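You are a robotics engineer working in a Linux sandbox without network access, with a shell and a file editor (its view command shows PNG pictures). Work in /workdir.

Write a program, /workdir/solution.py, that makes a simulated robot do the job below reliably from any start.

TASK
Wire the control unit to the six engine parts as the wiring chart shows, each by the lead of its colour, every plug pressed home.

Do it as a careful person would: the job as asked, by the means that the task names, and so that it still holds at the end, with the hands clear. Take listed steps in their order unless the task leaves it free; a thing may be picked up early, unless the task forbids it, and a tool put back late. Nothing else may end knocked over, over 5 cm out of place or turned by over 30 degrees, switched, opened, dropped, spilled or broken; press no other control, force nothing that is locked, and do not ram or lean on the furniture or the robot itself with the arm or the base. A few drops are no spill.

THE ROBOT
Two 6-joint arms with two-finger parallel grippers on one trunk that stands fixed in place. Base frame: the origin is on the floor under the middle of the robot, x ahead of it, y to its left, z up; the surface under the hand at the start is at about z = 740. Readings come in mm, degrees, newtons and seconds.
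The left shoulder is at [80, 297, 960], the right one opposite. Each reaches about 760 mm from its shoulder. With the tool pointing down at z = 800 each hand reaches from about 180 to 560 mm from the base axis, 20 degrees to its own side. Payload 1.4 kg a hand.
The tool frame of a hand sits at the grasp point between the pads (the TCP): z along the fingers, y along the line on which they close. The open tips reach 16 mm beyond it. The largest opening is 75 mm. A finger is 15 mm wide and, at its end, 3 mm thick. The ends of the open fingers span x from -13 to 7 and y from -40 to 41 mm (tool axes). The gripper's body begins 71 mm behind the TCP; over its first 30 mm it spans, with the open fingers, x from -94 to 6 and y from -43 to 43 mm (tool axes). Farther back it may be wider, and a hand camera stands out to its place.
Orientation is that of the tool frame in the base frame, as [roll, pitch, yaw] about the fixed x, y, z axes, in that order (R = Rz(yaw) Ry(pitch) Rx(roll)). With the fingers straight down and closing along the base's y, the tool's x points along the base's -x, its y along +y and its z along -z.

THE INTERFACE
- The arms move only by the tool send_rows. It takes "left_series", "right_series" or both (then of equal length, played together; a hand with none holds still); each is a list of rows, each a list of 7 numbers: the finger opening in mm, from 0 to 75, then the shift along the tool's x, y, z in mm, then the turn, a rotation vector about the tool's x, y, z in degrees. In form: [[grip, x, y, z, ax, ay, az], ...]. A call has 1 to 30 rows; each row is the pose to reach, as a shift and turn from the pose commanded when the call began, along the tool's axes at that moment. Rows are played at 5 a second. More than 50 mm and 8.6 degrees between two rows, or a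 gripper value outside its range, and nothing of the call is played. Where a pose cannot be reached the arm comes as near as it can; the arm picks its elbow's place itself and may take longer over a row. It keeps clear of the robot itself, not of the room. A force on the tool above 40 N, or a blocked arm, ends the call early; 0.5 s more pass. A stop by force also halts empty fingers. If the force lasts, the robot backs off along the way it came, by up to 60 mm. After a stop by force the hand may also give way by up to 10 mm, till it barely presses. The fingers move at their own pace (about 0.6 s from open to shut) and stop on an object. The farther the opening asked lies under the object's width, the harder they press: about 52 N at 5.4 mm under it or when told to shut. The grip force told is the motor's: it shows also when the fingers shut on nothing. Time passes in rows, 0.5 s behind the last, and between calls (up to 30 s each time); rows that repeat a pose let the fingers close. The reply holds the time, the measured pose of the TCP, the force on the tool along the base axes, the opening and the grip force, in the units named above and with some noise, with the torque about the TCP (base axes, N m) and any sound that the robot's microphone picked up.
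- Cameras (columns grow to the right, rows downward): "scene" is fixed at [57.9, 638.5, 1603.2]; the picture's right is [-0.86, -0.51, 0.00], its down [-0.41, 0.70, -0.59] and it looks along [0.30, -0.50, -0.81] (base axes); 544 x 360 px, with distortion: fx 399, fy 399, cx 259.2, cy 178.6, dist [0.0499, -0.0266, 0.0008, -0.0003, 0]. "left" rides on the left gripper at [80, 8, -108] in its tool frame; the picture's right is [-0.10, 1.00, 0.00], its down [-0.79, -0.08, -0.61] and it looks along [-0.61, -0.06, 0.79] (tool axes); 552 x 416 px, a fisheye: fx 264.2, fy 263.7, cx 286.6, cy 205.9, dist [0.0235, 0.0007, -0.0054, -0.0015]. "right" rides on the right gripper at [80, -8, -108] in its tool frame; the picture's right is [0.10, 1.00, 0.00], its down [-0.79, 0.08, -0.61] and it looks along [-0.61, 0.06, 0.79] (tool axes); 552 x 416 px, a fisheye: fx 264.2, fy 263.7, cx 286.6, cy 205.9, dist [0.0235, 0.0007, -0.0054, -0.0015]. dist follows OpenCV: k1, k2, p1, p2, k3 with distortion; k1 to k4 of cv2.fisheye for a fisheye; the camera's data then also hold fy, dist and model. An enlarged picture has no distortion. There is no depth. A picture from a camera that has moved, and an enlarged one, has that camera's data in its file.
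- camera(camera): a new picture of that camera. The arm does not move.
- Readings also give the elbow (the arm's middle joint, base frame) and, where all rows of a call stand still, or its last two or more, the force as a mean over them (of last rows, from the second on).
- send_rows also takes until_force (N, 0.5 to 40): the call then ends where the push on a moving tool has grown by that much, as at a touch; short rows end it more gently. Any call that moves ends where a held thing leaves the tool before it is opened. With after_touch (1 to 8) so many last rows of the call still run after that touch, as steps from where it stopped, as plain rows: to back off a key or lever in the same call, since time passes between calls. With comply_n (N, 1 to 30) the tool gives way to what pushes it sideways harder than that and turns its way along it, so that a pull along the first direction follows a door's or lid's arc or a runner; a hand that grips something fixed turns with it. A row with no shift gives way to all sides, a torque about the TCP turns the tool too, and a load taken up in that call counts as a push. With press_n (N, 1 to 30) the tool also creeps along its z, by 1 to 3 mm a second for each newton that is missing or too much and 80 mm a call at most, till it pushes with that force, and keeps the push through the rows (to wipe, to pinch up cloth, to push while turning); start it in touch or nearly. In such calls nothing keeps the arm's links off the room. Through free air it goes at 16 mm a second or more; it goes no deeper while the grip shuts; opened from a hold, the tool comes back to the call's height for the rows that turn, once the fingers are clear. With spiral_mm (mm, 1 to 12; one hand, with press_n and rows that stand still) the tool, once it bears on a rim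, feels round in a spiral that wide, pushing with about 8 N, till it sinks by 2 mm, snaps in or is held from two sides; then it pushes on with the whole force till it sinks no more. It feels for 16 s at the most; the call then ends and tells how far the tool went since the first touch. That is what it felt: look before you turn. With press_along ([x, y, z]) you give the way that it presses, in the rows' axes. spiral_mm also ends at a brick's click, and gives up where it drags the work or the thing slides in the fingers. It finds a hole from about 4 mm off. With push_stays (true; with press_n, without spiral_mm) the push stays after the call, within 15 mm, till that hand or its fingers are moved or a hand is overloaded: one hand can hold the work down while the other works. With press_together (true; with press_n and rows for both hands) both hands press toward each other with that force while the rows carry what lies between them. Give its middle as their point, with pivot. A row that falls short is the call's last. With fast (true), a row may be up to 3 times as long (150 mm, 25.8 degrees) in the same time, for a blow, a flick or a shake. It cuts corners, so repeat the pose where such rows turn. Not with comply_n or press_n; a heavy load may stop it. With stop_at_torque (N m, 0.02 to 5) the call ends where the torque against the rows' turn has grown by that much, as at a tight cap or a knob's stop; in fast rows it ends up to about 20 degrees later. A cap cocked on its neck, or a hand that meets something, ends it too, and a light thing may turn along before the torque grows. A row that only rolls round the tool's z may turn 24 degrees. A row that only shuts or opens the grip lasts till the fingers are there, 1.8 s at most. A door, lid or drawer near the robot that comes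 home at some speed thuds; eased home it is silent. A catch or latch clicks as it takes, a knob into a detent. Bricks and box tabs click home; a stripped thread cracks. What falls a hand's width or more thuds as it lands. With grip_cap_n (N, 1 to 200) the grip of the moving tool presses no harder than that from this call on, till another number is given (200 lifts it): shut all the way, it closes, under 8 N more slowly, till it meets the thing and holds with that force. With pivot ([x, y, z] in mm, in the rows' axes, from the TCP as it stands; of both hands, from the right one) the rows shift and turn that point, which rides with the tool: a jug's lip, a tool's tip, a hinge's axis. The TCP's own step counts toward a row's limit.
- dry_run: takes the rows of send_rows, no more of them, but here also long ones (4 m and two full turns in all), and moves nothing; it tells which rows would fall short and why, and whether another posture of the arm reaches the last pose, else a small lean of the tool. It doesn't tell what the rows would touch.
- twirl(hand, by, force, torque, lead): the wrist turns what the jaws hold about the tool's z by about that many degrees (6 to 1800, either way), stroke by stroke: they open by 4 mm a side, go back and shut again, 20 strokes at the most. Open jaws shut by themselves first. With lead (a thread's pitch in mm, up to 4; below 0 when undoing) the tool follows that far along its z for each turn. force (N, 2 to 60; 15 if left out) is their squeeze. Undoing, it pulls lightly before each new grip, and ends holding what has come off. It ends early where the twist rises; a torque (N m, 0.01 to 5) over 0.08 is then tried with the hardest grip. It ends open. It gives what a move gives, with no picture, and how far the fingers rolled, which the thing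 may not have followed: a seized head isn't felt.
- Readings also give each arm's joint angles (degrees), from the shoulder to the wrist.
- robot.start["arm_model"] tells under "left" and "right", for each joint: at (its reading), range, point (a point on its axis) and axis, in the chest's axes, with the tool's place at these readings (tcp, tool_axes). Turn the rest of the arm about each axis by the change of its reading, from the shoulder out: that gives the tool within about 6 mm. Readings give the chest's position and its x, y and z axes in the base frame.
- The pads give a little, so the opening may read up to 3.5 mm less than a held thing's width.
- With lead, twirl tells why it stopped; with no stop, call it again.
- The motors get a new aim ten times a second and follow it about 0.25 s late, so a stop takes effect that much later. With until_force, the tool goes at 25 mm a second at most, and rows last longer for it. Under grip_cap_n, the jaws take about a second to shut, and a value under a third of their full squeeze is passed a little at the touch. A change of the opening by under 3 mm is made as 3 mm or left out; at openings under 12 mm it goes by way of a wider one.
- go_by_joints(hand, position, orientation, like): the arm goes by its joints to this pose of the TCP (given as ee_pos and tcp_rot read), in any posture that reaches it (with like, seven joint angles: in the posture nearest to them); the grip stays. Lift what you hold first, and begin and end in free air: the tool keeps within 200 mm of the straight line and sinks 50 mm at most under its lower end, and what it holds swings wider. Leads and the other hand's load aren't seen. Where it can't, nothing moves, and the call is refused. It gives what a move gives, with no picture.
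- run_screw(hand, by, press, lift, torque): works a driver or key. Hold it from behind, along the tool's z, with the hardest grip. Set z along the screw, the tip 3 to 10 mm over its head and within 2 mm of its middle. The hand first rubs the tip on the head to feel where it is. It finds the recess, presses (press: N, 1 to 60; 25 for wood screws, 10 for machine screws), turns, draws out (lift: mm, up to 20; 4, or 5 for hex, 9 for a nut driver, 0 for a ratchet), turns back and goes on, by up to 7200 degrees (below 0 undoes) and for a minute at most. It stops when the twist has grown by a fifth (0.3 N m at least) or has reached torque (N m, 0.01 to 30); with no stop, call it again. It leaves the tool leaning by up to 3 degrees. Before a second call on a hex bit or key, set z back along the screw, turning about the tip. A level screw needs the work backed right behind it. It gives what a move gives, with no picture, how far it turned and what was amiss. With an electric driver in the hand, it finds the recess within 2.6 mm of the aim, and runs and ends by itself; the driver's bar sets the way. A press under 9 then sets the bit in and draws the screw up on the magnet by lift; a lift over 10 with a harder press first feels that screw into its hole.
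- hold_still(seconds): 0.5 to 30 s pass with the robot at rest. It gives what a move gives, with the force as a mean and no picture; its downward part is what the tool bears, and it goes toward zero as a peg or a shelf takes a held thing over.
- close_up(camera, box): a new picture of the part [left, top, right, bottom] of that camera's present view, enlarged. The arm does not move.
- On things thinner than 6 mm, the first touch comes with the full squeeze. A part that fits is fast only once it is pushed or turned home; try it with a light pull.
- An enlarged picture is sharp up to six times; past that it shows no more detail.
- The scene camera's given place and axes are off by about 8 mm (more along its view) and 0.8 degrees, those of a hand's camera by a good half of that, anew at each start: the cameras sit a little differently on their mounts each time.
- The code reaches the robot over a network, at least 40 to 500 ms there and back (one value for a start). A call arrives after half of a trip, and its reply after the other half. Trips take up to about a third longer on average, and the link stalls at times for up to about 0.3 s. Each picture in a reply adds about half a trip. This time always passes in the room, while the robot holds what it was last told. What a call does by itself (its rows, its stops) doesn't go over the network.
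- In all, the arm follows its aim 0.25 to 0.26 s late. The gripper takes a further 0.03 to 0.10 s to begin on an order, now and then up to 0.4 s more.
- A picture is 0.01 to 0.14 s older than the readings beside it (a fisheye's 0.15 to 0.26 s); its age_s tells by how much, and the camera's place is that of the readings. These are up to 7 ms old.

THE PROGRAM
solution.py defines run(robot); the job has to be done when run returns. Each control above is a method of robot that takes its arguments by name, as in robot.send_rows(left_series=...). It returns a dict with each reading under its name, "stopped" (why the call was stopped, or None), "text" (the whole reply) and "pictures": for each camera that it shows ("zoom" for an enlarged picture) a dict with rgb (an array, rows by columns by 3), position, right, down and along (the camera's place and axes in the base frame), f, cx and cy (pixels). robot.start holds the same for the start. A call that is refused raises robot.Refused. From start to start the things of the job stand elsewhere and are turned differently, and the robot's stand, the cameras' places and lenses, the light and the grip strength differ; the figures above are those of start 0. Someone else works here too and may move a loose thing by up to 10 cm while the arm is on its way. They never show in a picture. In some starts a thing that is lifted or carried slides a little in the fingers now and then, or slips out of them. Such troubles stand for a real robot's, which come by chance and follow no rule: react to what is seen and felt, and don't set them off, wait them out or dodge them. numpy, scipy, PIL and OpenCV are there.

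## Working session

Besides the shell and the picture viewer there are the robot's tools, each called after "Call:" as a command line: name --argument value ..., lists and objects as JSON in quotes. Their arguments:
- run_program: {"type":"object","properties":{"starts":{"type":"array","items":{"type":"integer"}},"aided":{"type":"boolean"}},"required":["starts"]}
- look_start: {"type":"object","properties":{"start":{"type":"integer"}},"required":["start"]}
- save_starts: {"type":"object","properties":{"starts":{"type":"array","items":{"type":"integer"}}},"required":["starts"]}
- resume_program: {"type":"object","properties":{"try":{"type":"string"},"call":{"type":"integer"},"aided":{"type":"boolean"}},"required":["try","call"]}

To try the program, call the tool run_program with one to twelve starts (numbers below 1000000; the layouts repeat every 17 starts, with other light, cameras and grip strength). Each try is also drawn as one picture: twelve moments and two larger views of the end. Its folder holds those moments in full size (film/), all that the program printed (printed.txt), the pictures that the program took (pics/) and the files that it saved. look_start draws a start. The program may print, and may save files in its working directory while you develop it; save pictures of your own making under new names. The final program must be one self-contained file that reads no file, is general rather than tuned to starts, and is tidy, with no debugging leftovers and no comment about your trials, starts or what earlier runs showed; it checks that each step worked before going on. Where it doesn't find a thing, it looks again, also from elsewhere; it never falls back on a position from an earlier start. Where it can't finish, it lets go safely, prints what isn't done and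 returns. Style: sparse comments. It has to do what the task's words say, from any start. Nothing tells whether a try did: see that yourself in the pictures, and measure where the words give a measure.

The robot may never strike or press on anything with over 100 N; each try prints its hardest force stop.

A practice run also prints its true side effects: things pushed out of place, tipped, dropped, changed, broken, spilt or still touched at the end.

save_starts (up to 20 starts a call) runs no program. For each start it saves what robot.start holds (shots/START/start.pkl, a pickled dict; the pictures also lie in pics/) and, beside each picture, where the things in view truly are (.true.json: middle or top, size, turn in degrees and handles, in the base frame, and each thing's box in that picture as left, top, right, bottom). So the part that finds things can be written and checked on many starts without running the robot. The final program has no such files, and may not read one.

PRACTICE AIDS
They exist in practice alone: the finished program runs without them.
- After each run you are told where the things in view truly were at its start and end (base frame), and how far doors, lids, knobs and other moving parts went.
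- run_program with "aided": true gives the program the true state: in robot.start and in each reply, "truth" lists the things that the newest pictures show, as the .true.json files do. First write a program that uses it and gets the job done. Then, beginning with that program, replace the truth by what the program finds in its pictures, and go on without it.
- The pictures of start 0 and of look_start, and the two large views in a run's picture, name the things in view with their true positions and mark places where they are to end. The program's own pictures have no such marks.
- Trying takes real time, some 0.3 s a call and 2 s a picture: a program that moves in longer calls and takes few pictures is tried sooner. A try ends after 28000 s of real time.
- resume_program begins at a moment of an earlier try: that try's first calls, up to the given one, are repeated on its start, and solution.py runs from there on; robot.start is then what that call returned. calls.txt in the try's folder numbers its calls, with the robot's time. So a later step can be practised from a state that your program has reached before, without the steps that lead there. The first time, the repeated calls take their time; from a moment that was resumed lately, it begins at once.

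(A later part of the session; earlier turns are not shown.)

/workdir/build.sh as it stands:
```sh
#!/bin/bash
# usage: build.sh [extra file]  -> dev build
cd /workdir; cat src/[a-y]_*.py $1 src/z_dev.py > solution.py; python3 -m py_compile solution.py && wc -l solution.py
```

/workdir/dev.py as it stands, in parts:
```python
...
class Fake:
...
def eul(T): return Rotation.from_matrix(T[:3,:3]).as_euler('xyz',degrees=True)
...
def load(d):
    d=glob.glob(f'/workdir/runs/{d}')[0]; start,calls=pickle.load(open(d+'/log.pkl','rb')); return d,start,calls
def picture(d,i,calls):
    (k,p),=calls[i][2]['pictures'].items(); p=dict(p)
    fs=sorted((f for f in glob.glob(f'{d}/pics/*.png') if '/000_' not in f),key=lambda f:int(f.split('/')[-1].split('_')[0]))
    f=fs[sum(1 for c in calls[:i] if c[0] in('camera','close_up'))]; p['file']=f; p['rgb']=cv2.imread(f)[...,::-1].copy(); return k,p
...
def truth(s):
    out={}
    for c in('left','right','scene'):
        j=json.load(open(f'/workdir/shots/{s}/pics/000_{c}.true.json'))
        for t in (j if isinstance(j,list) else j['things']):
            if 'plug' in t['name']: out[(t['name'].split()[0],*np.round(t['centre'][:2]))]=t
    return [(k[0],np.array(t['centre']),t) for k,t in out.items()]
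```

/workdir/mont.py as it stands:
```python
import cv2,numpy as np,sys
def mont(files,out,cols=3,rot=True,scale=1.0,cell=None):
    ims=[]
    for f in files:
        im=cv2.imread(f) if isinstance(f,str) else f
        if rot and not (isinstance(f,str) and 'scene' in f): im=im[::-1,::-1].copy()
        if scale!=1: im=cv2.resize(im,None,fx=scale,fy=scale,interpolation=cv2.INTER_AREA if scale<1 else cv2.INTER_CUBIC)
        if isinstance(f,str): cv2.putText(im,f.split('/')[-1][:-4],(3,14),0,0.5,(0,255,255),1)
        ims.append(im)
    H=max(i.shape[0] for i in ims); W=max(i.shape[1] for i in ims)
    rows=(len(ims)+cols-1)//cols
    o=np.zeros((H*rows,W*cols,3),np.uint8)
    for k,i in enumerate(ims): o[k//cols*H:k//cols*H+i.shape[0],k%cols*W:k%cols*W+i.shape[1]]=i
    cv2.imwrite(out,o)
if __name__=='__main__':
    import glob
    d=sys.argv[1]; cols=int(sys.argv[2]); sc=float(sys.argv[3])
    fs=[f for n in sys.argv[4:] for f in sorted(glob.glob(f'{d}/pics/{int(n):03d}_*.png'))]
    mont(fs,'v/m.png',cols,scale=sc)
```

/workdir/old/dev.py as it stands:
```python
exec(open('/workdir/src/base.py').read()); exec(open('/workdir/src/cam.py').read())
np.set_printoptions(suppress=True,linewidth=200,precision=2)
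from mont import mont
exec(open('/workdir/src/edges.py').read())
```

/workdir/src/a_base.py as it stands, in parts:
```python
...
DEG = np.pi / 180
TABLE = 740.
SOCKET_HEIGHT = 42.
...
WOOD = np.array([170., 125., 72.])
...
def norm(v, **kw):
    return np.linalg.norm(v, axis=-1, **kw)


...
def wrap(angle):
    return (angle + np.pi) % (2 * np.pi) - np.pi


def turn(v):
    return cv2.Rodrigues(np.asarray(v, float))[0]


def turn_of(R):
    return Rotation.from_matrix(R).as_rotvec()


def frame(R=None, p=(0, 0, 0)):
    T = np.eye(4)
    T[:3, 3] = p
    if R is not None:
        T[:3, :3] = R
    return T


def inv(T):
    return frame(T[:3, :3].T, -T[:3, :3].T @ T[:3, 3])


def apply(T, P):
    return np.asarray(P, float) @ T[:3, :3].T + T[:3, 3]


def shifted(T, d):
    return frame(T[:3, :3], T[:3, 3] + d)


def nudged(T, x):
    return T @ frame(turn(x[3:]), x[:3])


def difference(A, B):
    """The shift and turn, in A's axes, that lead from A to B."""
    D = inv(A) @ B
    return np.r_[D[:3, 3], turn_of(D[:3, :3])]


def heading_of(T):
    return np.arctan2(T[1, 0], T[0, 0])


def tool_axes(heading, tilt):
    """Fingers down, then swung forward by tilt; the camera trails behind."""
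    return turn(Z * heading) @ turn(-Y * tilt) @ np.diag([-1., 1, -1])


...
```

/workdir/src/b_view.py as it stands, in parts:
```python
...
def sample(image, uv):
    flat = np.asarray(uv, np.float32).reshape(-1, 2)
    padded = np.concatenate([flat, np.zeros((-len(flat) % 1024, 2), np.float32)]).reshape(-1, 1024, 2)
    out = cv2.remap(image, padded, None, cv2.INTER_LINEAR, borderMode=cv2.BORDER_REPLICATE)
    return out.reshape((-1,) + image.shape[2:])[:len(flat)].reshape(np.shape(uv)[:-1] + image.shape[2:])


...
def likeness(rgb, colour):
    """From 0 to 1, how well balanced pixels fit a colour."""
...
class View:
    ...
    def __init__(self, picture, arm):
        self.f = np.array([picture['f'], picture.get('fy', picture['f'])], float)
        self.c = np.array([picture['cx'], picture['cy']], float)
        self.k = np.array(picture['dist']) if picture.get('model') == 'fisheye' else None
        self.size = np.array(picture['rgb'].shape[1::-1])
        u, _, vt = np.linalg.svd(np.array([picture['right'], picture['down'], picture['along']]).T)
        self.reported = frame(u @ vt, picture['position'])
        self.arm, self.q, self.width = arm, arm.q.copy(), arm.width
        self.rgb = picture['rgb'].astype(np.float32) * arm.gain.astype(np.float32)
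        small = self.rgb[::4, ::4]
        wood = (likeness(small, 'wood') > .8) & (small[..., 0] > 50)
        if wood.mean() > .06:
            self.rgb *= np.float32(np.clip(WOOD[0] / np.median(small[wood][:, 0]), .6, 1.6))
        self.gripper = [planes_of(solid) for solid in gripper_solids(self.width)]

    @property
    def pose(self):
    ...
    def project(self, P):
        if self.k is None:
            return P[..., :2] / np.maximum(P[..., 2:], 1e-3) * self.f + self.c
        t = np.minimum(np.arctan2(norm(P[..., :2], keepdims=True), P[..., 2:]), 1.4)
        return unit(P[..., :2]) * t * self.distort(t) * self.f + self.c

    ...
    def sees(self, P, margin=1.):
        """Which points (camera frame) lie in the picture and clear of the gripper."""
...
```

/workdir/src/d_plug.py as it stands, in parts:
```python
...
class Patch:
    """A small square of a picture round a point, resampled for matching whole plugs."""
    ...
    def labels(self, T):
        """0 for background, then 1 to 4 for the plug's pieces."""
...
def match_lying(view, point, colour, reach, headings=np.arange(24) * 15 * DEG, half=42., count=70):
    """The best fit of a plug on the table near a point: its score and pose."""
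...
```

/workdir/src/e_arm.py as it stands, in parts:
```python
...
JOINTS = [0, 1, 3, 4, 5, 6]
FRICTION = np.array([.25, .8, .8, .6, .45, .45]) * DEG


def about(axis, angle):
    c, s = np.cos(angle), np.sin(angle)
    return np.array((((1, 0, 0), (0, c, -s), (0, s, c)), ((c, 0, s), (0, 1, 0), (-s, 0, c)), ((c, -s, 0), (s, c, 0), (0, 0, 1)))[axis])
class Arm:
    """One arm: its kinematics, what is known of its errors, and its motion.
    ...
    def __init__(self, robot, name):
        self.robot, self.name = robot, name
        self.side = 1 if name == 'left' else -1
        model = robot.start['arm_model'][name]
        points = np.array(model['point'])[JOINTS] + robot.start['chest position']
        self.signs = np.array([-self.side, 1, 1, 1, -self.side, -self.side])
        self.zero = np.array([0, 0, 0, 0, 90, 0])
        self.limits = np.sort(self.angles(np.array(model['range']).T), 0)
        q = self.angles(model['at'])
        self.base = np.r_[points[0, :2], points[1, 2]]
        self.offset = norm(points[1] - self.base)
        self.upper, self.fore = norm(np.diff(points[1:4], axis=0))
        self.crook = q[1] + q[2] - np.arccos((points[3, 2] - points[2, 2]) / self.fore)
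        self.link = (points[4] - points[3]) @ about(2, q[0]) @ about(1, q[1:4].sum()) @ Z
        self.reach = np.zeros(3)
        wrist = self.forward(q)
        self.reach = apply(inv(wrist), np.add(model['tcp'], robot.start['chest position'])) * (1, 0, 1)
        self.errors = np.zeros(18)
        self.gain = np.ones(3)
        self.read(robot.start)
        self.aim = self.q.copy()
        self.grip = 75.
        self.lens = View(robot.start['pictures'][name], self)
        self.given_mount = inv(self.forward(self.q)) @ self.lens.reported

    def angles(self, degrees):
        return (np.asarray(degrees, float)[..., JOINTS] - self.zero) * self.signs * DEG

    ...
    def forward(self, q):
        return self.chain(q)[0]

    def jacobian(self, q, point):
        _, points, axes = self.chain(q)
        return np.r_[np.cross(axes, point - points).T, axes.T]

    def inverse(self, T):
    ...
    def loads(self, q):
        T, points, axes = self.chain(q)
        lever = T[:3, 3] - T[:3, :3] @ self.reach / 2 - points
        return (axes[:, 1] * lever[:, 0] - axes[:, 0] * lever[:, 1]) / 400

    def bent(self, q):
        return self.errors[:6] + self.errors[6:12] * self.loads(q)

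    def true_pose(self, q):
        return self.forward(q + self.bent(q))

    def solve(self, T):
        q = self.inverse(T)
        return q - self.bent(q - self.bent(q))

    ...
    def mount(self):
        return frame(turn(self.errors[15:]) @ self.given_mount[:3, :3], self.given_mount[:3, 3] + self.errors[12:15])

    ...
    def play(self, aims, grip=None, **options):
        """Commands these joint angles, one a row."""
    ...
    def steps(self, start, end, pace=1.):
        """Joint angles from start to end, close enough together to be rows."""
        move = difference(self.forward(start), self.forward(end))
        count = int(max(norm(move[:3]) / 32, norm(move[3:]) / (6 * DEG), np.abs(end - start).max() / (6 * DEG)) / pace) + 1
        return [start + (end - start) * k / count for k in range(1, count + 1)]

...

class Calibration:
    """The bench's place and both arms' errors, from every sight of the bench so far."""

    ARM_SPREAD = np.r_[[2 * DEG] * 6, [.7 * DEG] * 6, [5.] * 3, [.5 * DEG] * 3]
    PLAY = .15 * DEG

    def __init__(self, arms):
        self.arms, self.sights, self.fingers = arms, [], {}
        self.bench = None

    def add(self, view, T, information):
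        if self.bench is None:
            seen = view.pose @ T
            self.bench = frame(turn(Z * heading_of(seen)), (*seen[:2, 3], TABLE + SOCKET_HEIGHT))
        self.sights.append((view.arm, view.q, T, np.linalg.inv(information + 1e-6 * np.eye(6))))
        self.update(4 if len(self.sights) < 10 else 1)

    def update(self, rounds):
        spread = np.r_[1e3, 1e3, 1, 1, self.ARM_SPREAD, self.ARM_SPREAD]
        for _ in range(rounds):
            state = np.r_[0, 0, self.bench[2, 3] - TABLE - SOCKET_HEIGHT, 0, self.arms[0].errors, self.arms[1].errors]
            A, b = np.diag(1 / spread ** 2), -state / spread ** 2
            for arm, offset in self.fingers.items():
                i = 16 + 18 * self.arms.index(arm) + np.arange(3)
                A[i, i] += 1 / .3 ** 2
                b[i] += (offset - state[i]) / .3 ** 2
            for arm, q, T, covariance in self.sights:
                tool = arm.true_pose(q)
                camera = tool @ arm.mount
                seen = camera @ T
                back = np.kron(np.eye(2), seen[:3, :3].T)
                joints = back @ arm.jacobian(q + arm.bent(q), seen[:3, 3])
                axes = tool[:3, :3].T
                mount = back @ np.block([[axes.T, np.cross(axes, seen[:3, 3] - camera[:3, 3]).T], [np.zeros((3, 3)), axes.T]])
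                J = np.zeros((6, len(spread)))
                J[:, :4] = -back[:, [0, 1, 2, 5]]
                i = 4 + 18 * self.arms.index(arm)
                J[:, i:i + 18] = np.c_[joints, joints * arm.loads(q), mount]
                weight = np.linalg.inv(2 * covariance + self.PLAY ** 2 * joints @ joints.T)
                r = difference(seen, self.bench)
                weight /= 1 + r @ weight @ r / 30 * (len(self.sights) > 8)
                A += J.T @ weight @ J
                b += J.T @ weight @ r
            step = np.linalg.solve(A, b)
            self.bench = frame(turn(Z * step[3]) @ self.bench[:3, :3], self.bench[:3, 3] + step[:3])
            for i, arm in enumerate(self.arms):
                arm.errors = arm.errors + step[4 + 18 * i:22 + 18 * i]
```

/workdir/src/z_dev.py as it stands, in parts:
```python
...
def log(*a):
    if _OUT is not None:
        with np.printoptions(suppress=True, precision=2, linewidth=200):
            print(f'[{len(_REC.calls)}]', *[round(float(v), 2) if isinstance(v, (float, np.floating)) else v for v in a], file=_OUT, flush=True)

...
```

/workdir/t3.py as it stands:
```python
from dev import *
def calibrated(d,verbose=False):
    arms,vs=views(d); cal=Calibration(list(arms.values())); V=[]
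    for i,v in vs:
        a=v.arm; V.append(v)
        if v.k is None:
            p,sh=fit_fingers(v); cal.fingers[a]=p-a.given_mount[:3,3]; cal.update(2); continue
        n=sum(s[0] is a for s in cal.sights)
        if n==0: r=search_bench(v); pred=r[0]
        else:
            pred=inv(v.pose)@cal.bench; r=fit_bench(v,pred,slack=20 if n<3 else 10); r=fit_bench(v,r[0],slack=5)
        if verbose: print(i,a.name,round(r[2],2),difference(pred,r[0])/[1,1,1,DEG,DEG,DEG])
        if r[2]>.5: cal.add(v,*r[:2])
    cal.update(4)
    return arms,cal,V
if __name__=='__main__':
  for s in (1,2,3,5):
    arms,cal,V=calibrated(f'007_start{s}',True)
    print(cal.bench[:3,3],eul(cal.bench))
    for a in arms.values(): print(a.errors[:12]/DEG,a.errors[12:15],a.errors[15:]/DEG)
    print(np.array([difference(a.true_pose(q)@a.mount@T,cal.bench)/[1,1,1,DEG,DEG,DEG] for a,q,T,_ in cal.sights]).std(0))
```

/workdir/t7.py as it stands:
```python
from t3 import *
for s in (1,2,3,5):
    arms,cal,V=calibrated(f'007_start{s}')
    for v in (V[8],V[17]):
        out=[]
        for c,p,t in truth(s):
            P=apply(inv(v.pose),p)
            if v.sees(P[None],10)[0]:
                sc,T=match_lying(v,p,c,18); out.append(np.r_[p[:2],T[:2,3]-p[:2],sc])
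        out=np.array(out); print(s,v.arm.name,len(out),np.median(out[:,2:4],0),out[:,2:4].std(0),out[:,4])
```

```bash
cd /workdir; cat > t8.py <<'E'
from t3 import *
for s in (1,2,3,5):
    arms,cal,V=calibrated(f'007_start{s}'); C=np.eye(4)
    for it in range(2):
      E=[]
      for v in (V[8],V[17],V[6],V[15]):
        for c,p,t in truth(s):
            g=apply(inv(C),p)
            if v.sees(apply(inv(v.pose),g)[None],10)[0]:
                sc,T=match_lying(v,g,c,22 if it==0 else 8)
                if sc>.25: E.append(np.r_[T[:2,3],p[:2]])
      E=np.array(E); M,inl=cv2.estimateAffinePartial2D(E[:,:2].copy(),E[:,2:].copy(),method=cv2.LMEDS)
      sc=np.hypot(*M[:,0]); ang=np.arctan2(M[1,0],M[0,0]); e=E[inl[:,0]>0]
      C=frame(turn(Z*ang)); C[:2,3]=e[:,2:].mean(0)-C[:2,:2]@e[:,:2].mean(0)
    print(s,'scale',round(sc,4),'ang',round(ang/DEG,2),'res',(e[:,:2]@C[:2,:2].T+C[:2,3]-e[:,2:]).std(0),len(e),'bench',(C@cal.bench)[:3,3],eul(C@cal.bench),'origin',C[:2,3])
    for v in V:
        if v.k is None: continue
        R=v.arm.forward(v.q); T=C@v.arm.true_pose(v.q)
        if s in(2,3): print('  ',v.arm.name,T[:3,3]-R[:3,3],turn_of(T[:3,:3]@R[:3,:3].T)/DEG,'tool',difference(R,T)/[1,1,1,DEG,DEG,DEG])
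E
python3 t8.py
```

```text
1 scale 1.0132 ang -0.55 res [3.05 5.76] 19 bench [544.54 138.27 781.29] [ 0.    0.   -0.04] origin [ 4.46 -3.79]
2 scale 1.0049 ang -0.75 res [1.9  3.21] 21 bench [493.28 138.75 782.28] [ 0.    0.   -0.24] origin [17.99 -1.96]
   left [  8.86   7.45 -10.49] [ 3.44  2.97 -0.71] tool [-0.67  7.47 13.7  -2.29  2.99  2.64]
   left [  6.96  -3.31 -13.78] [ 0.69  4.1  -0.49] tool [ 4.69 -3.36 14.69 -0.15  4.1   0.85]
   left [ 11.65  10.39 -12.01] [ 4.27  2.   -0.56] tool [ 1.61 12.34 15.26 -2.34  2.75  3.09]
   left [ 8.49  7.55 -6.13] [ 3.53  3.17 -0.92] tool [-4.44  0.45 12.11 -2.94  0.2   3.83]
   left [  7.01   3.83 -13.03] [ 2.52  3.2  -0.58] tool [ 6.29  7.47 11.75  0.42  4.07  0.37]
   left [ 6.56  1.39 -6.62] [ 1.83  3.78 -1.11] tool [-4.6   1.49  8.09 -1.45  3.8   1.52]
   left [  9.43   7.17 -12.75] [ 3.5   3.05 -0.18] tool [ 6.17  7.14 14.63 -1.62  3.06  3.1 ]
   left [ 7.97  3.14 -1.83] [ 1.88  3.5  -1.35] tool [-7.96  3.14  1.88 -1.87  3.49  1.37]
   right [  5.22 -10.39 -10.16] [ 0.12  2.19 -2.39] tool [  2.17 -10.52  11.09   1.37   2.16   1.98]
   right [  2.2   -4.64 -12.2 ] [ 1.52  2.51 -2.05] tool [ 7.01 -4.61 10.23  0.38  2.52  2.51]
   right [  7.27 -12.01 -11.86] [-0.16  2.26 -2.1 ] tool [  4.82 -13.15  11.9    1.32   2.24   1.66]
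   right [  1.01  -9.52 -11.4 ] [ 0.19  3.75 -2.19] tool [11.47 -8.02  5.05 -0.45  2.76  3.33]
   right [  6.51 -10.96  -7.05] [-0.11  0.98 -2.49] tool [-4.36 -4.25 13.23  2.18  0.68  1.4 ]
   right [ 3.07 -5.73 -6.73] [ 0.02  2.64 -3.06] tool [-1.33 -5.62  7.36  0.75  2.68  2.93]
   right [  5.54 -11.9   -9.46] [ 0.72  1.85 -1.42] tool [  5.41 -11.84   9.61   0.84   1.86   1.33]
   right [ 4.23 -6.41 -3.61] [-0.94  2.39 -3.25] tool [-4.13 -6.44  3.67  0.94  2.41  3.23]
3 scale 1.0092 ang -3.53 res [2.58 3.27] 27 bench [543.66 139.63 783.16] [ 0.    0.   -0.13] origin [14.64  5.02]
   left [ 10.72  12.31 -14.69] [2.5  6.16 0.1 ] tool [ 0.43 12.27 18.21 -2.01  6.17  1.44]
   left [  9.54  -5.65 -17.9 ] [-2.26  6.53 -0.14] tool [ 5.61 -5.67 19.49  1.71  6.54 -1.46]
   left [ 15.44  17.44 -17.93] [ 4.05  5.25 -0.04] tool [ 4.02 20.01 21.15 -2.13  5.9   2.14]
   left [11.14 13.9  -9.57] [2.63 5.83 0.46] tool [-6.68  3.7  18.72 -4.59  2.84  3.46]
   left [  7.86   7.15 -16.68] [ 1.12  6.91 -0.05] tool [ 9.92 10.56 13.46  2.68  6.04 -2.32]
   left [ 7.15  3.   -6.65] [-0.04  6.76  0.53] tool [-5.09  3.12  8.29 -0.01  6.76 -0.57]
   left [ 14.14  10.23 -20.73] [ 2.6   5.96 -0.42] tool [10.71 10.14 22.74 -0.91  5.97  2.45]
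   left [8.79 4.29 1.58] [0.62 6.61 0.86] tool [-8.79  4.32 -1.51 -0.6   6.61 -0.84]
   right [1.35 5.29 1.6 ] [ 2.71 -1.53 -2.78] tool [-2.05  5.29 -0.37 -0.44 -1.58  3.84]
   right [0.69 2.84 2.67] [ 2.31 -1.94 -2.68] tool [-2.37  2.84 -1.41  0.25 -1.92  3.53]
   right [0.51 5.32 1.47] [ 3.07 -0.89 -2.6 ] tool [-2.06  5.15  0.02 -0.19 -1.44  3.85]
   right [-0.22  3.13  2.17] [ 2.06 -0.4  -2.8 ] tool [-2.8   2.55 -0.42  0.85 -1.63  2.98]
   right [3.3  5.09 0.01] [ 2.31 -2.87 -2.4 ] tool [ 0.59  6.02 -0.47 -1.12 -0.72  4.19]
   right [ 3.28  3.75 -1.02] [ 0.87 -1.87 -3.15] tool [-2.92  3.79  1.72 -0.09 -1.81  3.3 ]
   right [-0.87  3.75  4.38] [ 3.72 -1.46 -2.12] tool [-3.35  3.72 -2.99 -0.07 -1.46  4.28]
   right [ 3.15  5.1  -2.16] [ 0.54 -1.97 -3.11] tool [-3.13  5.1   2.17 -0.5  -1.96  3.13]
5 scale 1.0128 ang -2.64 res [2.25 3.81] 22 bench [493.49  38.96 781.83] [ 0.    0.   -0.04] origin [5.51 2.48]
```

```bash
cd /workdir; cat > t6.py <<'E'
from t3 import *
from scipy.optimize import least_squares
TB={1:(544.5,138.3),2:(493.3,138.8),3:(543.7,139.6),5:(493.5,39)}
def fit(arms,cal,S,s,show=True):
    A=list(arms.values())
    def tool(a,e,q): return shifted(nudged(a.forward(q+e[:6]+e[6:12]*a.loads(q)),e[18:24]),e[24:27])
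    def pose(a,e,q): return tool(a,e,q)@frame(turn(e[15:18])@a.given_mount[:3,:3],a.given_mount[:3,3]+e[12:15])
    W=[]
    for a,q,T,C in cal.sights:
        seen=a.true_pose(q)@a.mount@T; j=np.kron(np.eye(2),seen[:3,:3].T)@a.jacobian(q,seen[:3,3])
        C=2*C+(.12*DEG)**2*j@j.T; C[4,4]+=(1.5*DEG)**2
        W.append(np.linalg.cholesky(np.linalg.inv(C)).T)
    def res(x):
        B=frame(turn(Z*x[3]),x[:3]); r=[(x[2]-782)/1.,x[0]-TB[s][0],x[1]-TB[s][1],x[3]/DEG/.3]
        for k,a in enumerate(A):
            e=x[4+27*k:31+27*k]; r+=list(e/S)+list((e[12:15]-cal.fingers[a])/.3)
        for (a,q,T,C),w in zip(cal.sights,W):
            k=A.index(a); r+=list(w@difference(pose(a,x[4+27*k:31+27*k],q)@T,B))
        return np.array(r)
    x=np.r_[cal.bench[:3,3],0,np.zeros(54)]; o=least_squares(res,x,x_scale=np.r_[5,5,1,.01,S,S]); x=o.x
    J=o.jac*np.r_[5,5,1,.01,S,S]
    print('cost',round(2*o.cost,1),'evid',round(2*o.cost+np.linalg.slogdet(J.T@J)[1],1),x[:3],round(x[3]/DEG,2))
    if show:
      for k in range(2):
        e=x[4+27*k:31+27*k]; a=A[k]; q=a.lens.q; print('   ',e[:6]/DEG,e[6:12]/DEG,e[15:18]/DEG,e[24:],'start err',tool(a,e,q)[:3,3]-a.forward(q)[:3,3])
for s in (1,2,3,5):
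    arms,cal,V=calibrated(f'007_start{s}')
    fit(arms,cal,np.r_[[2*DEG]*6,[.7*DEG]*6,[5.]*3,[.5*DEG]*3,[.01]*3,[1e-4]*3,[.01]*3],s,False)
    fit(arms,cal,np.r_[[1*DEG]*3,[2.5*DEG]*3,[.7*DEG]*6,[5.]*3,[.5*DEG]*3,[10]*3,[3*DEG]*3,[.01]*3],s,False)
    fit(arms,cal,np.r_[[.5*DEG]*3,[2.5*DEG]*3,[.5*DEG]*6,[5.]*3,[.5*DEG]*3,[.01]*3,[1e-4]*3,[12]*3],s,True)
E
python3 t6.py | cut -c1-220
```

```text
cost 71.1 evid 207.0 [541.82 139.84 781.5 ] -0.11
cost 63.7 evid 233.8 [542.16 139.66 781.98] -0.17
cost 39.3 evid 182.5 [544.42 138.37 781.95] 0.07
    [-0.07  0.44  0.26 -0.06 -0.81  0.65] [0.   0.42 0.33 0.4  0.05 0.  ] [-0.2   0.06 -0.18] [ 8.54 -5.27  4.72] start err [ 7.9  -2.57  0.08]
    [-0.28  0.15  0.11 -1.42 -2.02  0.4 ] [-0.    0.48  0.17  0.27 -0.02 -0.  ] [ 0.   -0.23 -0.23] [ 3.57 -5.11  2.47] start err [ 4.57  2.25 -0.83]
cost 296.4 evid 435.1 [482.43 140.6  784.14] -0.01
cost 226.5 evid 400.3 [485.24 140.17 782.52] -0.34
cost 63.1 evid 210.0 [493.04 138.87 781.98] -0.07
    [-0.21  0.13  0.35  3.   -0.84  0.96] [-0.    0.32  0.42  0.38  0.04  0.  ] [ 0.32 -0.45 -0.46] [20.86 -3.28 -1.25] start err [ 6.75  1.43 -2.15]
    [ 0.15  0.3   0.82  1.29 -0.84  3.47] [-0.    0.41  0.52  0.28  0.06  0.  ] [ 0.08  0.09 -0.33] [16.66 -7.16  4.16] start err [ 7.77 -8.59 -1.82]
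cost 513.3 evid 651.2 [532.31 143.89 785.46] 1.28
cost 326.3 evid 499.0 [536.1  142.21 782.68] 0.68
cost 51.5 evid 196.9 [543.5  139.61 782.03] -0.08
    [ 0.3  -0.22 -0.02  6.15  1.16 -0.55] [0.   0.25 0.21 0.48 0.06 0.  ] [-0.01  0.04 -0.4 ] [30.71  0.33 -8.41] start err [ 6.35  8.63 -2.8 ]
    [ 0.08  0.11  0.2  -2.24  0.49  3.3 ] [ 0.    0.39  0.27  0.3   0.02 -0.  ] [ 0.17 -0.09 -0.33] [-2.43 -1.45  3.42] start err [ 4.04  6.59 -1.73]
cost 240.0 evid 380.1 [489.44  44.06 782.5 ] 1.22
cost 194.0 evid 369.6 [490.04  42.52 782.33] 0.83
cost 53.7 evid 202.1 [493.41  39.01 781.96] -0.03
    [ 0.29  0.6   0.34  2.89  1.73 -1.94] [-0.    0.61  0.28  0.42 -0.01  0.  ] [ 0.38  0.21 -0.41] [21.26  2.81  3.3 ] start err [ 8.26  4.77 -0.47]
    [ 0.02  0.17  0.11 -3.47 -0.66  1.96] [ 0.    0.41  0.17  0.32  0.03 -0.  ] [ 0.31 -0.11 -0.39] [-7.76 -3.95  1.78] start err [ 2.19  8.06 -2.4 ]
```

```bash
cd /workdir; python3 - <<'E'
s=open('src/e_arm.py').read()
s=s.replace("self.errors = np.zeros(18)","self.errors = USUAL_ERRORS.copy()")
s=s.replace('''FRICTION = np.array([.25, .8, .8, .6, .45, .45]) * DEG
''','''FRICTION = np.array([.25, .8, .8, .6, .45, .45]) * DEG
# An arm's errors: joint offsets, sag under load, the camera's shift and turn on its mount, a shift of the whole arm.
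USUAL_ERRORS = np.r_[np.zeros(7), [.35 * DEG] * 3, np.zeros(11)]
ERROR_SPREAD = np.r_[[.4 * DEG] * 3, [3 * DEG] * 3, [.25 * DEG] * 6, [5.] * 3, [.5 * DEG] * 3, [20.] * 3]
''')
s=s.replace("        return self.forward(q + self.bent(q))","        return shifted(self.forward(q + self.bent(q)), self.errors[18:])")
s=s.replace("        q = self.inverse(T)\n","        q = self.inverse(shifted(T, -self.errors[18:]))\n")
s=s.replace("turn(self.errors[15:])","turn(self.errors[15:18])")
s=s[:s.index("class Calibration")]+'''class Calibration:
    """The bench's place and both arms' errors, from every sight of the bench so far."""

    PLAY = .15 * DEG

    def __init__(self, arms):
        self.arms, self.sights, self.fingers = arms, [], {}
        self.bench = None

    def count(self, arm):
        return sum(sight[0] is arm for sight in self.sights)

    def add(self, view, T, information):
        if self.bench is None:
            seen = view.pose @ T
            self.bench = frame(turn(Z * heading_of(seen)), (*seen[:2, 3], TABLE + SOCKET_HEIGHT))
        covariance = 2 * np.linalg.inv(information + 1e-6 * np.eye(6))
        covariance[4, 4] += (1.5 * DEG) ** 2
        self.sights.append((view.arm, view.q, T, covariance))
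        self.update(4 if self.count(view.arm) < 6 else 1)

    def update(self, rounds):
        size = len(USUAL_ERRORS)
        for _ in range(rounds):
            spread = np.r_[1e3, 1e3, 1, ERROR_SPREAD, ERROR_SPREAD]
            A = np.diag(1 / spread ** 2)
            b = np.concatenate([np.zeros(3)] + [USUAL_ERRORS - arm.errors for arm in self.arms]) / spread ** 2
            for n, arm in enumerate(self.arms):
                own = 3 + n * size + np.arange(size)
                for J, r, weight in self.evidence(arm):
                    index = np.r_[:3, own]
                    A[np.ix_(index, index)] += J.T @ weight @ J
                    b[index] += J.T @ weight @ r
            step = np.linalg.solve(A, b)
            self.bench = frame(turn(Z * step[2]) @ self.bench[:3, :3], self.bench[:3, 3] + (*step[:2], 0))
            for arm, change in zip(self.arms, step[3:].reshape(2, -1)):
                arm.errors = arm.errors + change

    def evidence(self, arm):
        """Each measurement's derivatives (by the bench's place and the arm's errors), misfit and weight."""
        q = arm.lens.q
        read = arm.forward(q)[:3, 3]
        joints = arm.jacobian(q, read)[:3]
        yield (np.c_[np.zeros((3, 3)), joints, joints * arm.loads(q), np.zeros((3, 6)), np.eye(3)],
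               read - arm.true_pose(q)[:3, 3], np.eye(3) / 6 ** 2)
        if arm in self.fingers:
            yield np.eye(24)[15:18], self.fingers[arm] - arm.mount[:3, 3], np.eye(3) / .3 ** 2
        for q, T, covariance in (sight[1:] for sight in self.sights if sight[0] is arm):
            tool = arm.true_pose(q)
            camera = tool @ arm.mount
            seen, axes = camera @ T, tool[:3, :3]
            back = np.kron(np.eye(2), seen[:3, :3].T)
            joints = back @ arm.jacobian(q + arm.bent(q), seen[:3, 3] - arm.errors[18:])
            mount = back @ np.block([[axes, np.cross(axes.T, seen[:3, 3] - camera[:3, 3]).T], [np.zeros((3, 3)), axes]])
            weight = np.linalg.inv(covariance + self.PLAY ** 2 * joints @ joints.T)
            r = difference(seen, self.bench)
            yield (np.c_[-back[:, [0, 1, 5]], joints, joints * arm.loads(q), mount, back[:, :3]], r,
                   weight / (1 + r @ weight @ r / 30 * (self.count(arm) > 5)))


'''
open('src/e_arm.py','w').write(s)
s=open('t3.py').read()
s=s.replace("cal.fingers[a]=p-a.given_mount[:3,3]","cal.fingers[a]=p").replace("a.errors[15:]/DEG)","a.errors[15:18]/DEG,a.errors[18:])").replace("f'007_start{s}',True","f'007_start{s}',s==3")
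open('t3.py','w').write(s)
E
python3 t3.py | cut -c1-200; python3 t7.py
```

```text
[537.92 139.67 782.  ] [0.   0.   0.25]
[ 0.11  0.3   0.19  0.02 -0.84  0.65  0.    0.47  0.41  0.4   0.   -0.  ] [ 3.86 -3.82  3.95] [-0.19  0.05 -0.17] [ 1.99 -5.56  3.49]
[-0.09  0.11  0.02 -1.44 -1.99  0.38  0.    0.46  0.35  0.38 -0.   -0.  ] [ 3.73  4.23 -1.86] [-0.01 -0.22 -0.22] [-1.53 -5.07  2.26]
[1.49 0.92 1.18 0.27 0.87 0.32]
[485.01 142.74 782.  ] [ 0.    0.   -0.06]
[-0.18  0.05  0.28  3.04 -0.82  0.91  0.    0.4   0.46  0.41  0.    0.  ] [ 6.33 -2.77 -4.63] [ 0.3  -0.42 -0.39] [12.7   0.65 -1.48]
[ 0.14  0.26  0.63  1.42 -0.82  3.37  0.    0.46  0.52  0.4   0.01  0.  ] [ 3.24 -3.06 -3.49] [ 0.06  0.07 -0.24] [ 8.16 -3.68  3.24]
[1.53 0.93 0.59 0.16 0.69 0.37]
2 left 0.8 [0. 0. 0. 0. 0. 0.]
5 left 0.8 [-1.95  5.93  0.58  0.75 -1.48  0.24]
7 left 0.87 [-0.72 -0.53  0.63 -0.13 -0.13  0.13]
9 left 0.86 [ 0.93  2.17 -0.66 -0.06  0.86  0.5 ]
11 left 0.85 [ 0.26 -0.02  0.93 -0.11  1.   -0.34]
13 left 0.8 [ 0.21  1.39 -1.28  0.13  0.31  0.12]
15 left 0.72 [-0.65 -1.14  2.09  0.2   1.93  0.06]
17 left 0.82 [-3.35  0.25 -1.67 -0.24 -1.02 -0.06]
20 right 0.8 [0. 0. 0. 0. 0. 0.]
23 right 0.81 [ 0.85 -0.15 -1.37  0.03  1.51 -0.17]
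25 right 0.79 [0.66 1.13 0.92 0.01 0.22 0.1 ]
27 right 0.79 [0.73 0.61 1.09 0.24 1.32 0.13]
29 right 0.87 [-1.27  1.75  2.42  0.11  0.02  0.18]
31 right 0.8 [-0.15 -0.69  1.66  0.2   0.54 -0.03]
33 right 0.76 [-0.08 -0.06  1.61  0.13  1.19  0.07]
35 right 0.78 [-2.35 -0.9  -0.73  0.18  0.36  0.15]
[537.57 131.67 782.  ] [ 0.    0.   -0.26]
[ 0.11 -0.23 -0.1   6.15  1.18 -0.62  0.    0.34  0.35  0.42  0.01  0.  ] [-3.51 -0.78  4.67] [-0.01  0.08 -0.35] [25.5  -6.01 -7.95]
[-0.04  0.09  0.11 -2.24  0.53  3.32  0.    0.42  0.39  0.4   0.   -0.  ] [ 1.38  3.58 -6.75] [ 0.16 -0.05 -0.28] [-9.45 -7.82  3.69]
[1.01 0.89 0.87 0.12 0.81 0.15]
[488.22  32.44 782.  ] [ 0.    0.   -0.16]
[ 0.19  0.49  0.25  2.94  1.72 -2.    0.    0.56  0.41  0.4  -0.   -0.  ] [-0.15 -3.79  3.16] [ 0.37  0.19 -0.29] [16.41 -2.82  2.35]
[-0.08  0.13  0.01 -3.49 -0.6   1.94  0.    0.44  0.36  0.4   0.01 -0.  ] [2.45 2.47 1.17] [ 0.28 -0.07 -0.32] [-13.56  -9.3    2.13]
[0.79 0.93 1.09 0.17 0.96 0.17]
1 left 10 [-6.29 -1.27] [3.1  2.74] [0.28 0.39 0.24 0.15 0.25 0.23 0.3  0.28 0.25 0.18]
1 right 10 [-7.   -3.01] [2.29 2.37] [0.41 0.36 0.2  0.09 0.4  0.4  0.2  0.19 0.45 0.39]
2 left 9 [-8.55  3.94] [1.69 2.38] [0.38 0.47 0.42 0.33 0.32 0.55 0.51 0.54 0.49]
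2 right 8 [-7.72  1.91] [1.05 2.89] [0.2  0.2  0.38 0.4  0.21 0.15 0.35 0.34]
3 left 10 [-8.39 -6.29] [2.48 3.39] [0.41 0.39 0.42 0.33 0.29 0.28 0.46 0.44 0.51 0.45]
3 right 10 [ -5.59 -10.01] [2.5  2.96] [0.56 0.49 0.25 0.18 0.53 0.46 0.18 0.32 0.45 0.37]
5 left 10 [-6.23 -6.24] [2.43 1.96] [0.36 0.4  0.39 0.3  0.28 0.18 0.52 0.42 0.19 0.19]
5 right 9 [-4.4  -7.56] [1.48 3.11] [0.58 0.56 0.51 0.59 0.58 0.35 0.31 0.56 0.52]
```

```bash
cd /workdir; python3 - <<'E'
s=open('src/e_arm.py').read()
s=s.replace('''        self.given_mount = inv(self.forward(self.q)) @ self.lens.reported
''','''        self.given_mount = inv(self.forward(self.q)) @ self.lens.reported
        table = apply(inv(self.lens.reported), np.mgrid[240:450:5, -200:400:5, TABLE:TABLE + 1].reshape(3, -1).T)
        self.gain = WOOD / np.median(sample(self.lens.rgb, self.lens.project(table[self.lens.sees(table, 8.)])), 0)
''')
s=s.replace("        self.gain = np.ones(3)\n","        self.gain = None\n")
open('src/e_arm.py','w').write(s)
s=open('src/b_view.py').read()
old=s[s.index("        self.rgb = picture['rgb'].astype"):s.index("        self.gripper = [")]
new='''        self.rgb = picture['rgb'].astype(np.float32)
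        if arm.gain is not None:
            self.rgb *= arm.gain.astype(np.float32)
            small = self.rgb[::4, ::4]
            wood = (likeness(small, 'wood') > .8) & (small[..., 0] > 50)
            if wood.mean() > .06:
                self.rgb *= np.float32(np.clip(WOOD[0] / np.median(small[wood][:, 0]), .6, 1.6))
'''
open('src/b_view.py','w').write(s.replace(old,new))
E
cat > t7.py <<'E'
from t3 import *
rows=[]
for s in (1,2,3,5):
    arms,cal,V=calibrated(f'007_start{s}'); print([a.gain for a in arms.values()])
    off=np.r_[cal.bench[:2,3]-{1:(544.5,138.3),2:(493.3,138.8),3:(543.7,139.6),5:(493.5,39)}[s],0]
    for v in (V[8],V[17]):
        out=[];ims=[]
        for c,p,t in truth(s):
            p=p+off; P=apply(inv(v.pose),p)
            if v.sees(P[None],10)[0]:
                sc,T=match_lying(v,p,c,12); out.append(np.r_[p[:2],T[:2,3]-p[:2],sc,wrap(heading_of(T)-(t['yaw']+90)*DEG)/DEG])
                pa=Patch(v,P,c); lab=pa.labels(inv(v.pose)@T)
                g=(np.stack(np.meshgrid(*2*[np.arange(70)]),-1)-35)/pa.f; pts=np.dstack([g,np.ones((70,70))])@pa.axes*norm(P)
                rgb=np.clip(sample(v.rgb,v.project(pts)),0,255)[...,::-1]
                ims.append(np.vstack([rgb,np.dstack([pa.dark*255,pa.coloured*255,(lab>0)*100])]).astype(np.uint8))
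        out=np.array(out); print(s,v.arm.name,len(out),np.median(out[:,2:4],0),out[:,2:4].std(0),out[:,4],out[:,5].round())
        if v.arm.name=='left': rows.append(np.hstack(ims+[ims[0]*0]*(10-len(ims))))
cv2.imwrite('v/m.png',cv2.resize(np.vstack(rows),None,fx=1.6,fy=1.6))
E
python3 t7.py
```

```text
[array([1.39, 1.43, 1.44]), array([1.31, 1.35, 1.38])]
1 left 10 [ 1.03 -2.17] [3.38 2.88] [0.3  0.39 0.25 0.15 0.26 0.25 0.32 0.32 0.22 0.21] [173. -90.   4.   8.   0.   3.  -1.  -0.   2.   2.]
1 right 10 [-0.8  -3.96] [2.4  2.67] [0.41 0.39 0.21 0.1  0.43 0.42 0.21 0.21 0.48 0.42] [-179.  177.    0.   -8.   -1.   -1.  179.  176.    2.   -2.]
[array([1.25, 1.26, 1.2 ]), array([1.28, 1.3 , 1.26])]
2 left 9 [-0.01 -0.34] [1.44 1.95] [0.4  0.44 0.4  0.29 0.29 0.52 0.46 0.51 0.46] [174.  -3.   1.  -5.  -1.  -1.   3.  -0.   4.]
2 right 8 [ 0.26 -1.46] [0.9 2.9] [0.21 0.17 0.36 0.37 0.18 0.17 0.35 0.34] [  -2.   -2.    2.    2.  172. -169.   -0.   -4.]
[array([1.28, 1.25, 1.22]), array([1.11, 1.08, 1.03])]
3 left 10 [-2.14  1.53] [2.48 3.32] [0.41 0.38 0.41 0.31 0.3  0.27 0.41 0.42 0.46 0.44] [176. 178.  -2.  -2.  -7.  -8.   2.   2.  -3.  -3.]
3 right 10 [ 0.11 -2.38] [2.01 3.55] [0.52 0.45 0.19 0.16 0.49 0.42 0.2  0.25 0.41 0.35] [  -1.   -2.   -2.    2.    0.   -1. -170.    6.   -3.    1.]
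[array([1.62, 1.56, 1.49]), array([1.13, 1.12, 1.06])]
5 left 10 [-1.1   0.54] [2.42 2.31] [0.29 0.34 0.32 0.21 0.21 0.17 0.47 0.35 0.22 0.23] [ 169.   87.   -4. -176.    0.  179.   -0.    4.   -1.   -2.]
5 right 9 [ 0.99 -1.2 ] [1.3  3.19] [0.57 0.54 0.44 0.56 0.54 0.29 0.27 0.53 0.49] [   1.   -0.   -4.    0.   -1. -176. -176.   -2.    6.]
```

View /workdir/v/m.png

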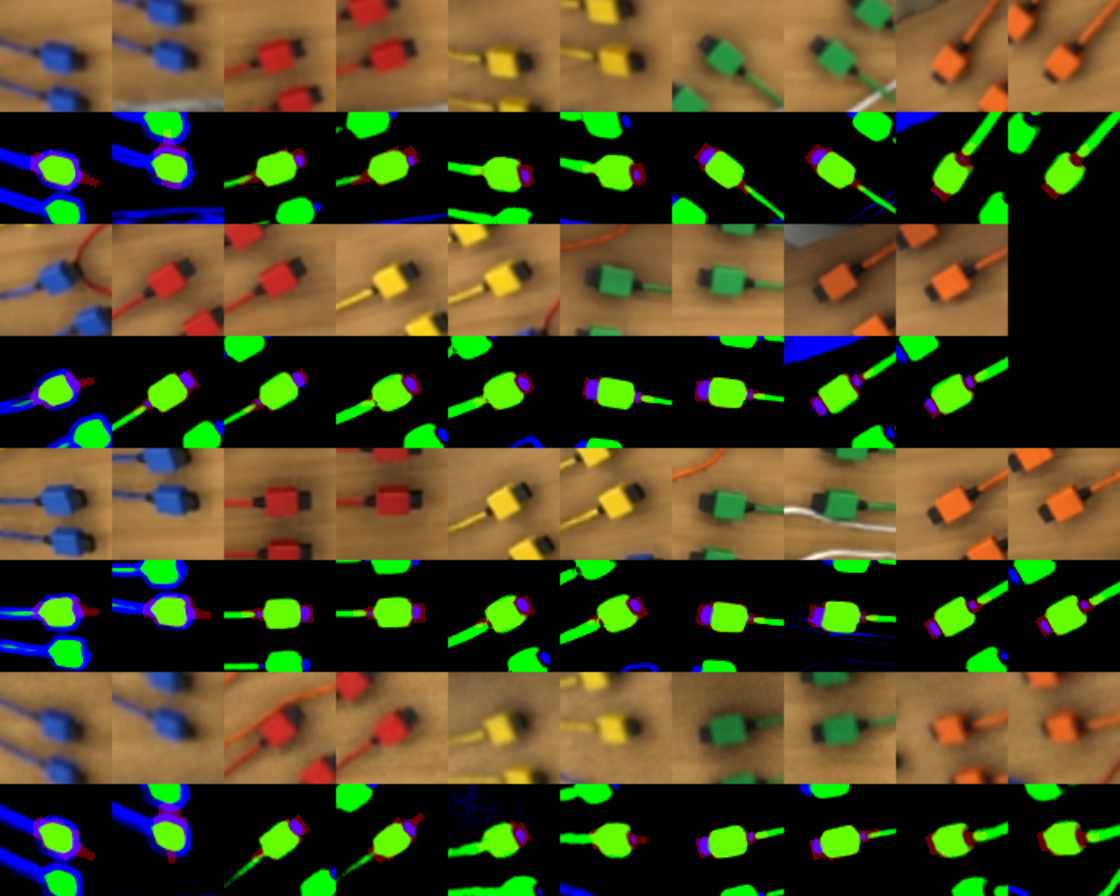

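```bash
cd /workdir; cat >> dev.py <<'E'
def moves(d):
    """yield arm, list of row aims, q before, q after, reply, kw (assumes no resync)"""
    d,start,calls=load(d); rb=Fake(start); arms={h:Arm(rb,h) for h in('left','right')}
    for i,(n,kw,r) in enumerate(calls):
        if n!='send_rows' or 'refused' in r: continue
        for h,a in arms.items():
            q0=a.q.copy(); a.read(r)
            if h+'_series' in kw:
                S=a.forward(a.aim); aims=[a.aim]+[a.inverse(nudged(S,np.array(row[1:])*(1,1,1,DEG,DEG,DEG))) for row in kw[h+'_series']]; a.aim=aims[-1]
                yield i,a,aims,q0,a.q.copy(),r,kw
E
cat > t9.py <<'E'
from dev import *
R=[]
for s in (1,2,3,5):
    for i,a,aims,q0,q1,r,kw in moves(f'007_start{s}'):
        R.append((s,a.side,np.sign(q1-q0)*(np.abs(q1-q0)>2*DEG),(a.aim-q1)/DEG,a.loads(q1)))
for j in range(6):
    print('joint',j)
    for s in (1,2,3,5):
      for side in (1,-1):
        D=np.array([(r[2][j],r[4][j],r[3][j]) for r in R if r[0]==s and r[1]==side and r[2][j]!=0])
        A=np.c_[D[:,0],np.ones(len(D))]; x=np.linalg.lstsq(A,D[:,2],rcond=None)[0]
        print('  ',x,round((A@x-D[:,2]).std(),2),end='')
    D=np.array([(r[2][j],r[4][j],r[3][j]) for r in R if r[2][j]!=0]); A=np.c_[D[:,0],np.ones(len(D)),D[:,1],D[:,0]*np.abs(D[:,1])]; x=np.linalg.lstsq(A,D[:,2],rcond=None)[0]; print('\n   all',x,(A@x-D[:,2]).std())
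E
python3 t9.py
```

```text
joint 0
   [ 0.39 -0.04] 0.24   [0.14 0.06] 0.14   [ 0.28 -0.03] 0.17   [ 0.2 -0.1] 0.15   [0.35 0.18] 0.35   [ 0.07 -0.06] 0.18   [ 0.25 -0.03] 0.19   [ 0.34 -0.05] 0.21
   all [0.26 0.01 0.   0.  ] 0.25116859202158603
joint 1
   [0.58 0.13] 0.24   [0.69 0.08] 0.45   [0.49 0.06] 0.24   [ 0.64 -0.13] 0.19   [ 0.65 -0.  ] 0.43   [0.45 0.04] 0.46   [0.64 0.19] 0.38   [0.61 0.16] 0.22
   all [-0.24  0.11 -0.19  1.1 ] 0.32793977977429717
joint 2
   [ 0.6  -0.08] 0.21   [ 0.58 -0.15] 0.38   [ 0.42 -0.  ] 0.15   [0.55 0.09] 0.33   [0.59 0.03] 0.36   [ 0.53 -0.3 ] 0.41   [ 0.56 -0.34] 0.17   [ 0.63 -0.3 ] 0.16
   all [ 0.3   0.   -0.2   0.39] 0.33677158700206306
joint 3
   [ 0.42 -0.08] 0.21   [ 0.42 -0.12] 0.34   [ 0.4  -0.25] 0.16   [ 0.32 -0.11] 0.32   [ 0.52 -0.1 ] 0.31   [0.53 0.09] 0.46   [0.6  0.11] 0.18   [0.46 0.08] 0.17
   all [ 0.35  0.08 -1.15  0.3 ] 0.295909141447883
joint 4
   [ 0.61 -0.05] 0.24   [0.46 0.18] 0.11   [ 0.52 -0.04] 0.14   [ 0.44 -0.03] 0.19   [0.54 0.11] 0.29   [0.46 0.06] 0.13   [ 0.4  -0.07] 0.19   [0.65 0.08] 0.23
   all [ 0.44  0.01 -1.2   0.62] 0.2238676904814693
joint 5
   [0.38 0.04] 0.28   [0.34 0.03] 0.17   [0.3  0.03] 0.2   [ 0.41 -0.13] 0.23   [0.39 0.04] 0.33   [ 0.2  -0.14] 0.25   [0.37 0.  ] 0.19   [0.33 0.02] 0.2
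   all [  0.36  -0.01   4.92 -74.39] 0.25357128921931693
```

```bash
cd /workdir; cat > exp/e4.py <<'E'
def run(robot):
    arms=[Arm(robot,h) for h in('left','right')]
    a=arms[0]
    q=a.solve(frame(tool_axes(0,30*DEG),(450,200,900))); s=a.steps(a.aim,q); a.play(s+s[-1:]*2,20)
    log('lag',(a.aim-a.q)/DEG)
    seq=list(np.arange(1,11)*.15)+list(1.5-np.arange(1,21)*.15)
    for k in seq:
        a.play([q+k*DEG]); log('ramp',k,(a.q-q)/DEG,a.force)
    for t in (1,3):
        a.read(robot.hold_still(seconds=t)); log('hold',(a.q-q)/DEG)
    for amp,n,dec in ((2,8,1),(2,12,1),(3,12,1),(2,16,2),(1.5,8,1)):
      for sg in (1,-1):
        a.play([q+sg*2*DEG]*2)
        rows=[q+FRICTION*amp*(1-k/n)*(-1)**(k//dec+1)*sg for k in range(n)]+[q]
        a.play(rows); log('dither',amp,n,dec,(a.q-q)/DEG,a.force)
E
./build.sh exp/e4.py
```

```text
820 solution.py
```

Call:
run_program --starts '[3]'

```text
start 3: the program ran to its end; ended at 31 s after 34 calls; force stops 0; side effects: none; picture: runs/008_start3/film.png
truly, at the start (base frame, mm): blue lead middle [426.0, -199.0, 743.0]; blue plug middle [422.0, -68.0, 747.0], turned -3.0 degrees; blue plug middle [459.0, -76.0, 747.0], turned -9.0 degrees; red lead middle [429.0, 94.0, 743.0]; red plug middle [411.0, 222.0, 747.0], turned -2.0 degrees; red plug middle [457.0, 221.0, 747.0], turned -2.0 degrees; yellow lead middle [359.0, -187.0, 744.0]; yellow plug middle [319.0, -60.0, 747.0], turned 11.0 degrees; yellow plug middle [363.0, -60.0, 747.0], turned 12.0 degrees; green lead middle [332.0, 506.0, 743.0]; green plug middle [305.0, 379.0, 747.0], turned 178.0 degrees; green plug middle [351.0, 377.0, 747.0], turned 178.0 degrees; orange lead middle [284.0, 277.0, 743.0]; orange plug middle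 [310.0, 150.0, 747.0], turned -158.0 degrees; orange plug middle [353.0, 167.0, 747.0], turned -158.0 degrees; white lead middle [383.0, 439.0, 743.0]
truly, at the end (base frame, mm): blue lead middle [426.0, -199.0, 743.0]; blue plug middle [422.0, -68.0, 747.0], turned -3.0 degrees; blue plug middle [459.0, -76.0, 747.0], turned -9.0 degrees; red lead middle [429.0, 94.0, 743.0]; red plug middle [411.0, 222.0, 747.0], turned -2.0 degrees; red plug middle [457.0, 221.0, 747.0], turned -2.0 degrees; yellow lead middle [359.0, -187.0, 744.0]; yellow plug middle [319.0, -60.0, 747.0], turned 11.0 degrees; yellow plug middle [363.0, -60.0, 747.0], turned 12.0 degrees; green lead middle [332.0, 506.0, 743.0]; green plug middle [305.0, 379.0, 747.0], turned 178.0 degrees; green plug middle [351.0, 377.0, 747.0], turned 178.0 degrees; orange lead middle [284.0, 277.0, 743.0]; orange plug middle [310.0, 150.0, 747.0], turned -158.0 degrees; orange plug middle [353.0, 167.0, 747.0], turned -158.0 degrees; white lead middle [383.0, 439.0, 743.0]
Traceback (most recent call last):
  File "solution.py", line 815, in run
    _run(_REC)
    ~~~~^^^^^^
  File "solution.py", line 780, in run
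    a.play([q+sg*2*DEG]*2)
    ~~~~~~^^^^^^^^^^^^^^^^
  File "solution.py", line 681, in play
    reply = self.robot.send_rows(**{self.name + '_series': rows}, **options)
  File "solution.py", line 802, in call
    r = getattr(s.robot, name)(**kw)
Refused: row 1 steps farther than a row can; nothing moved
```

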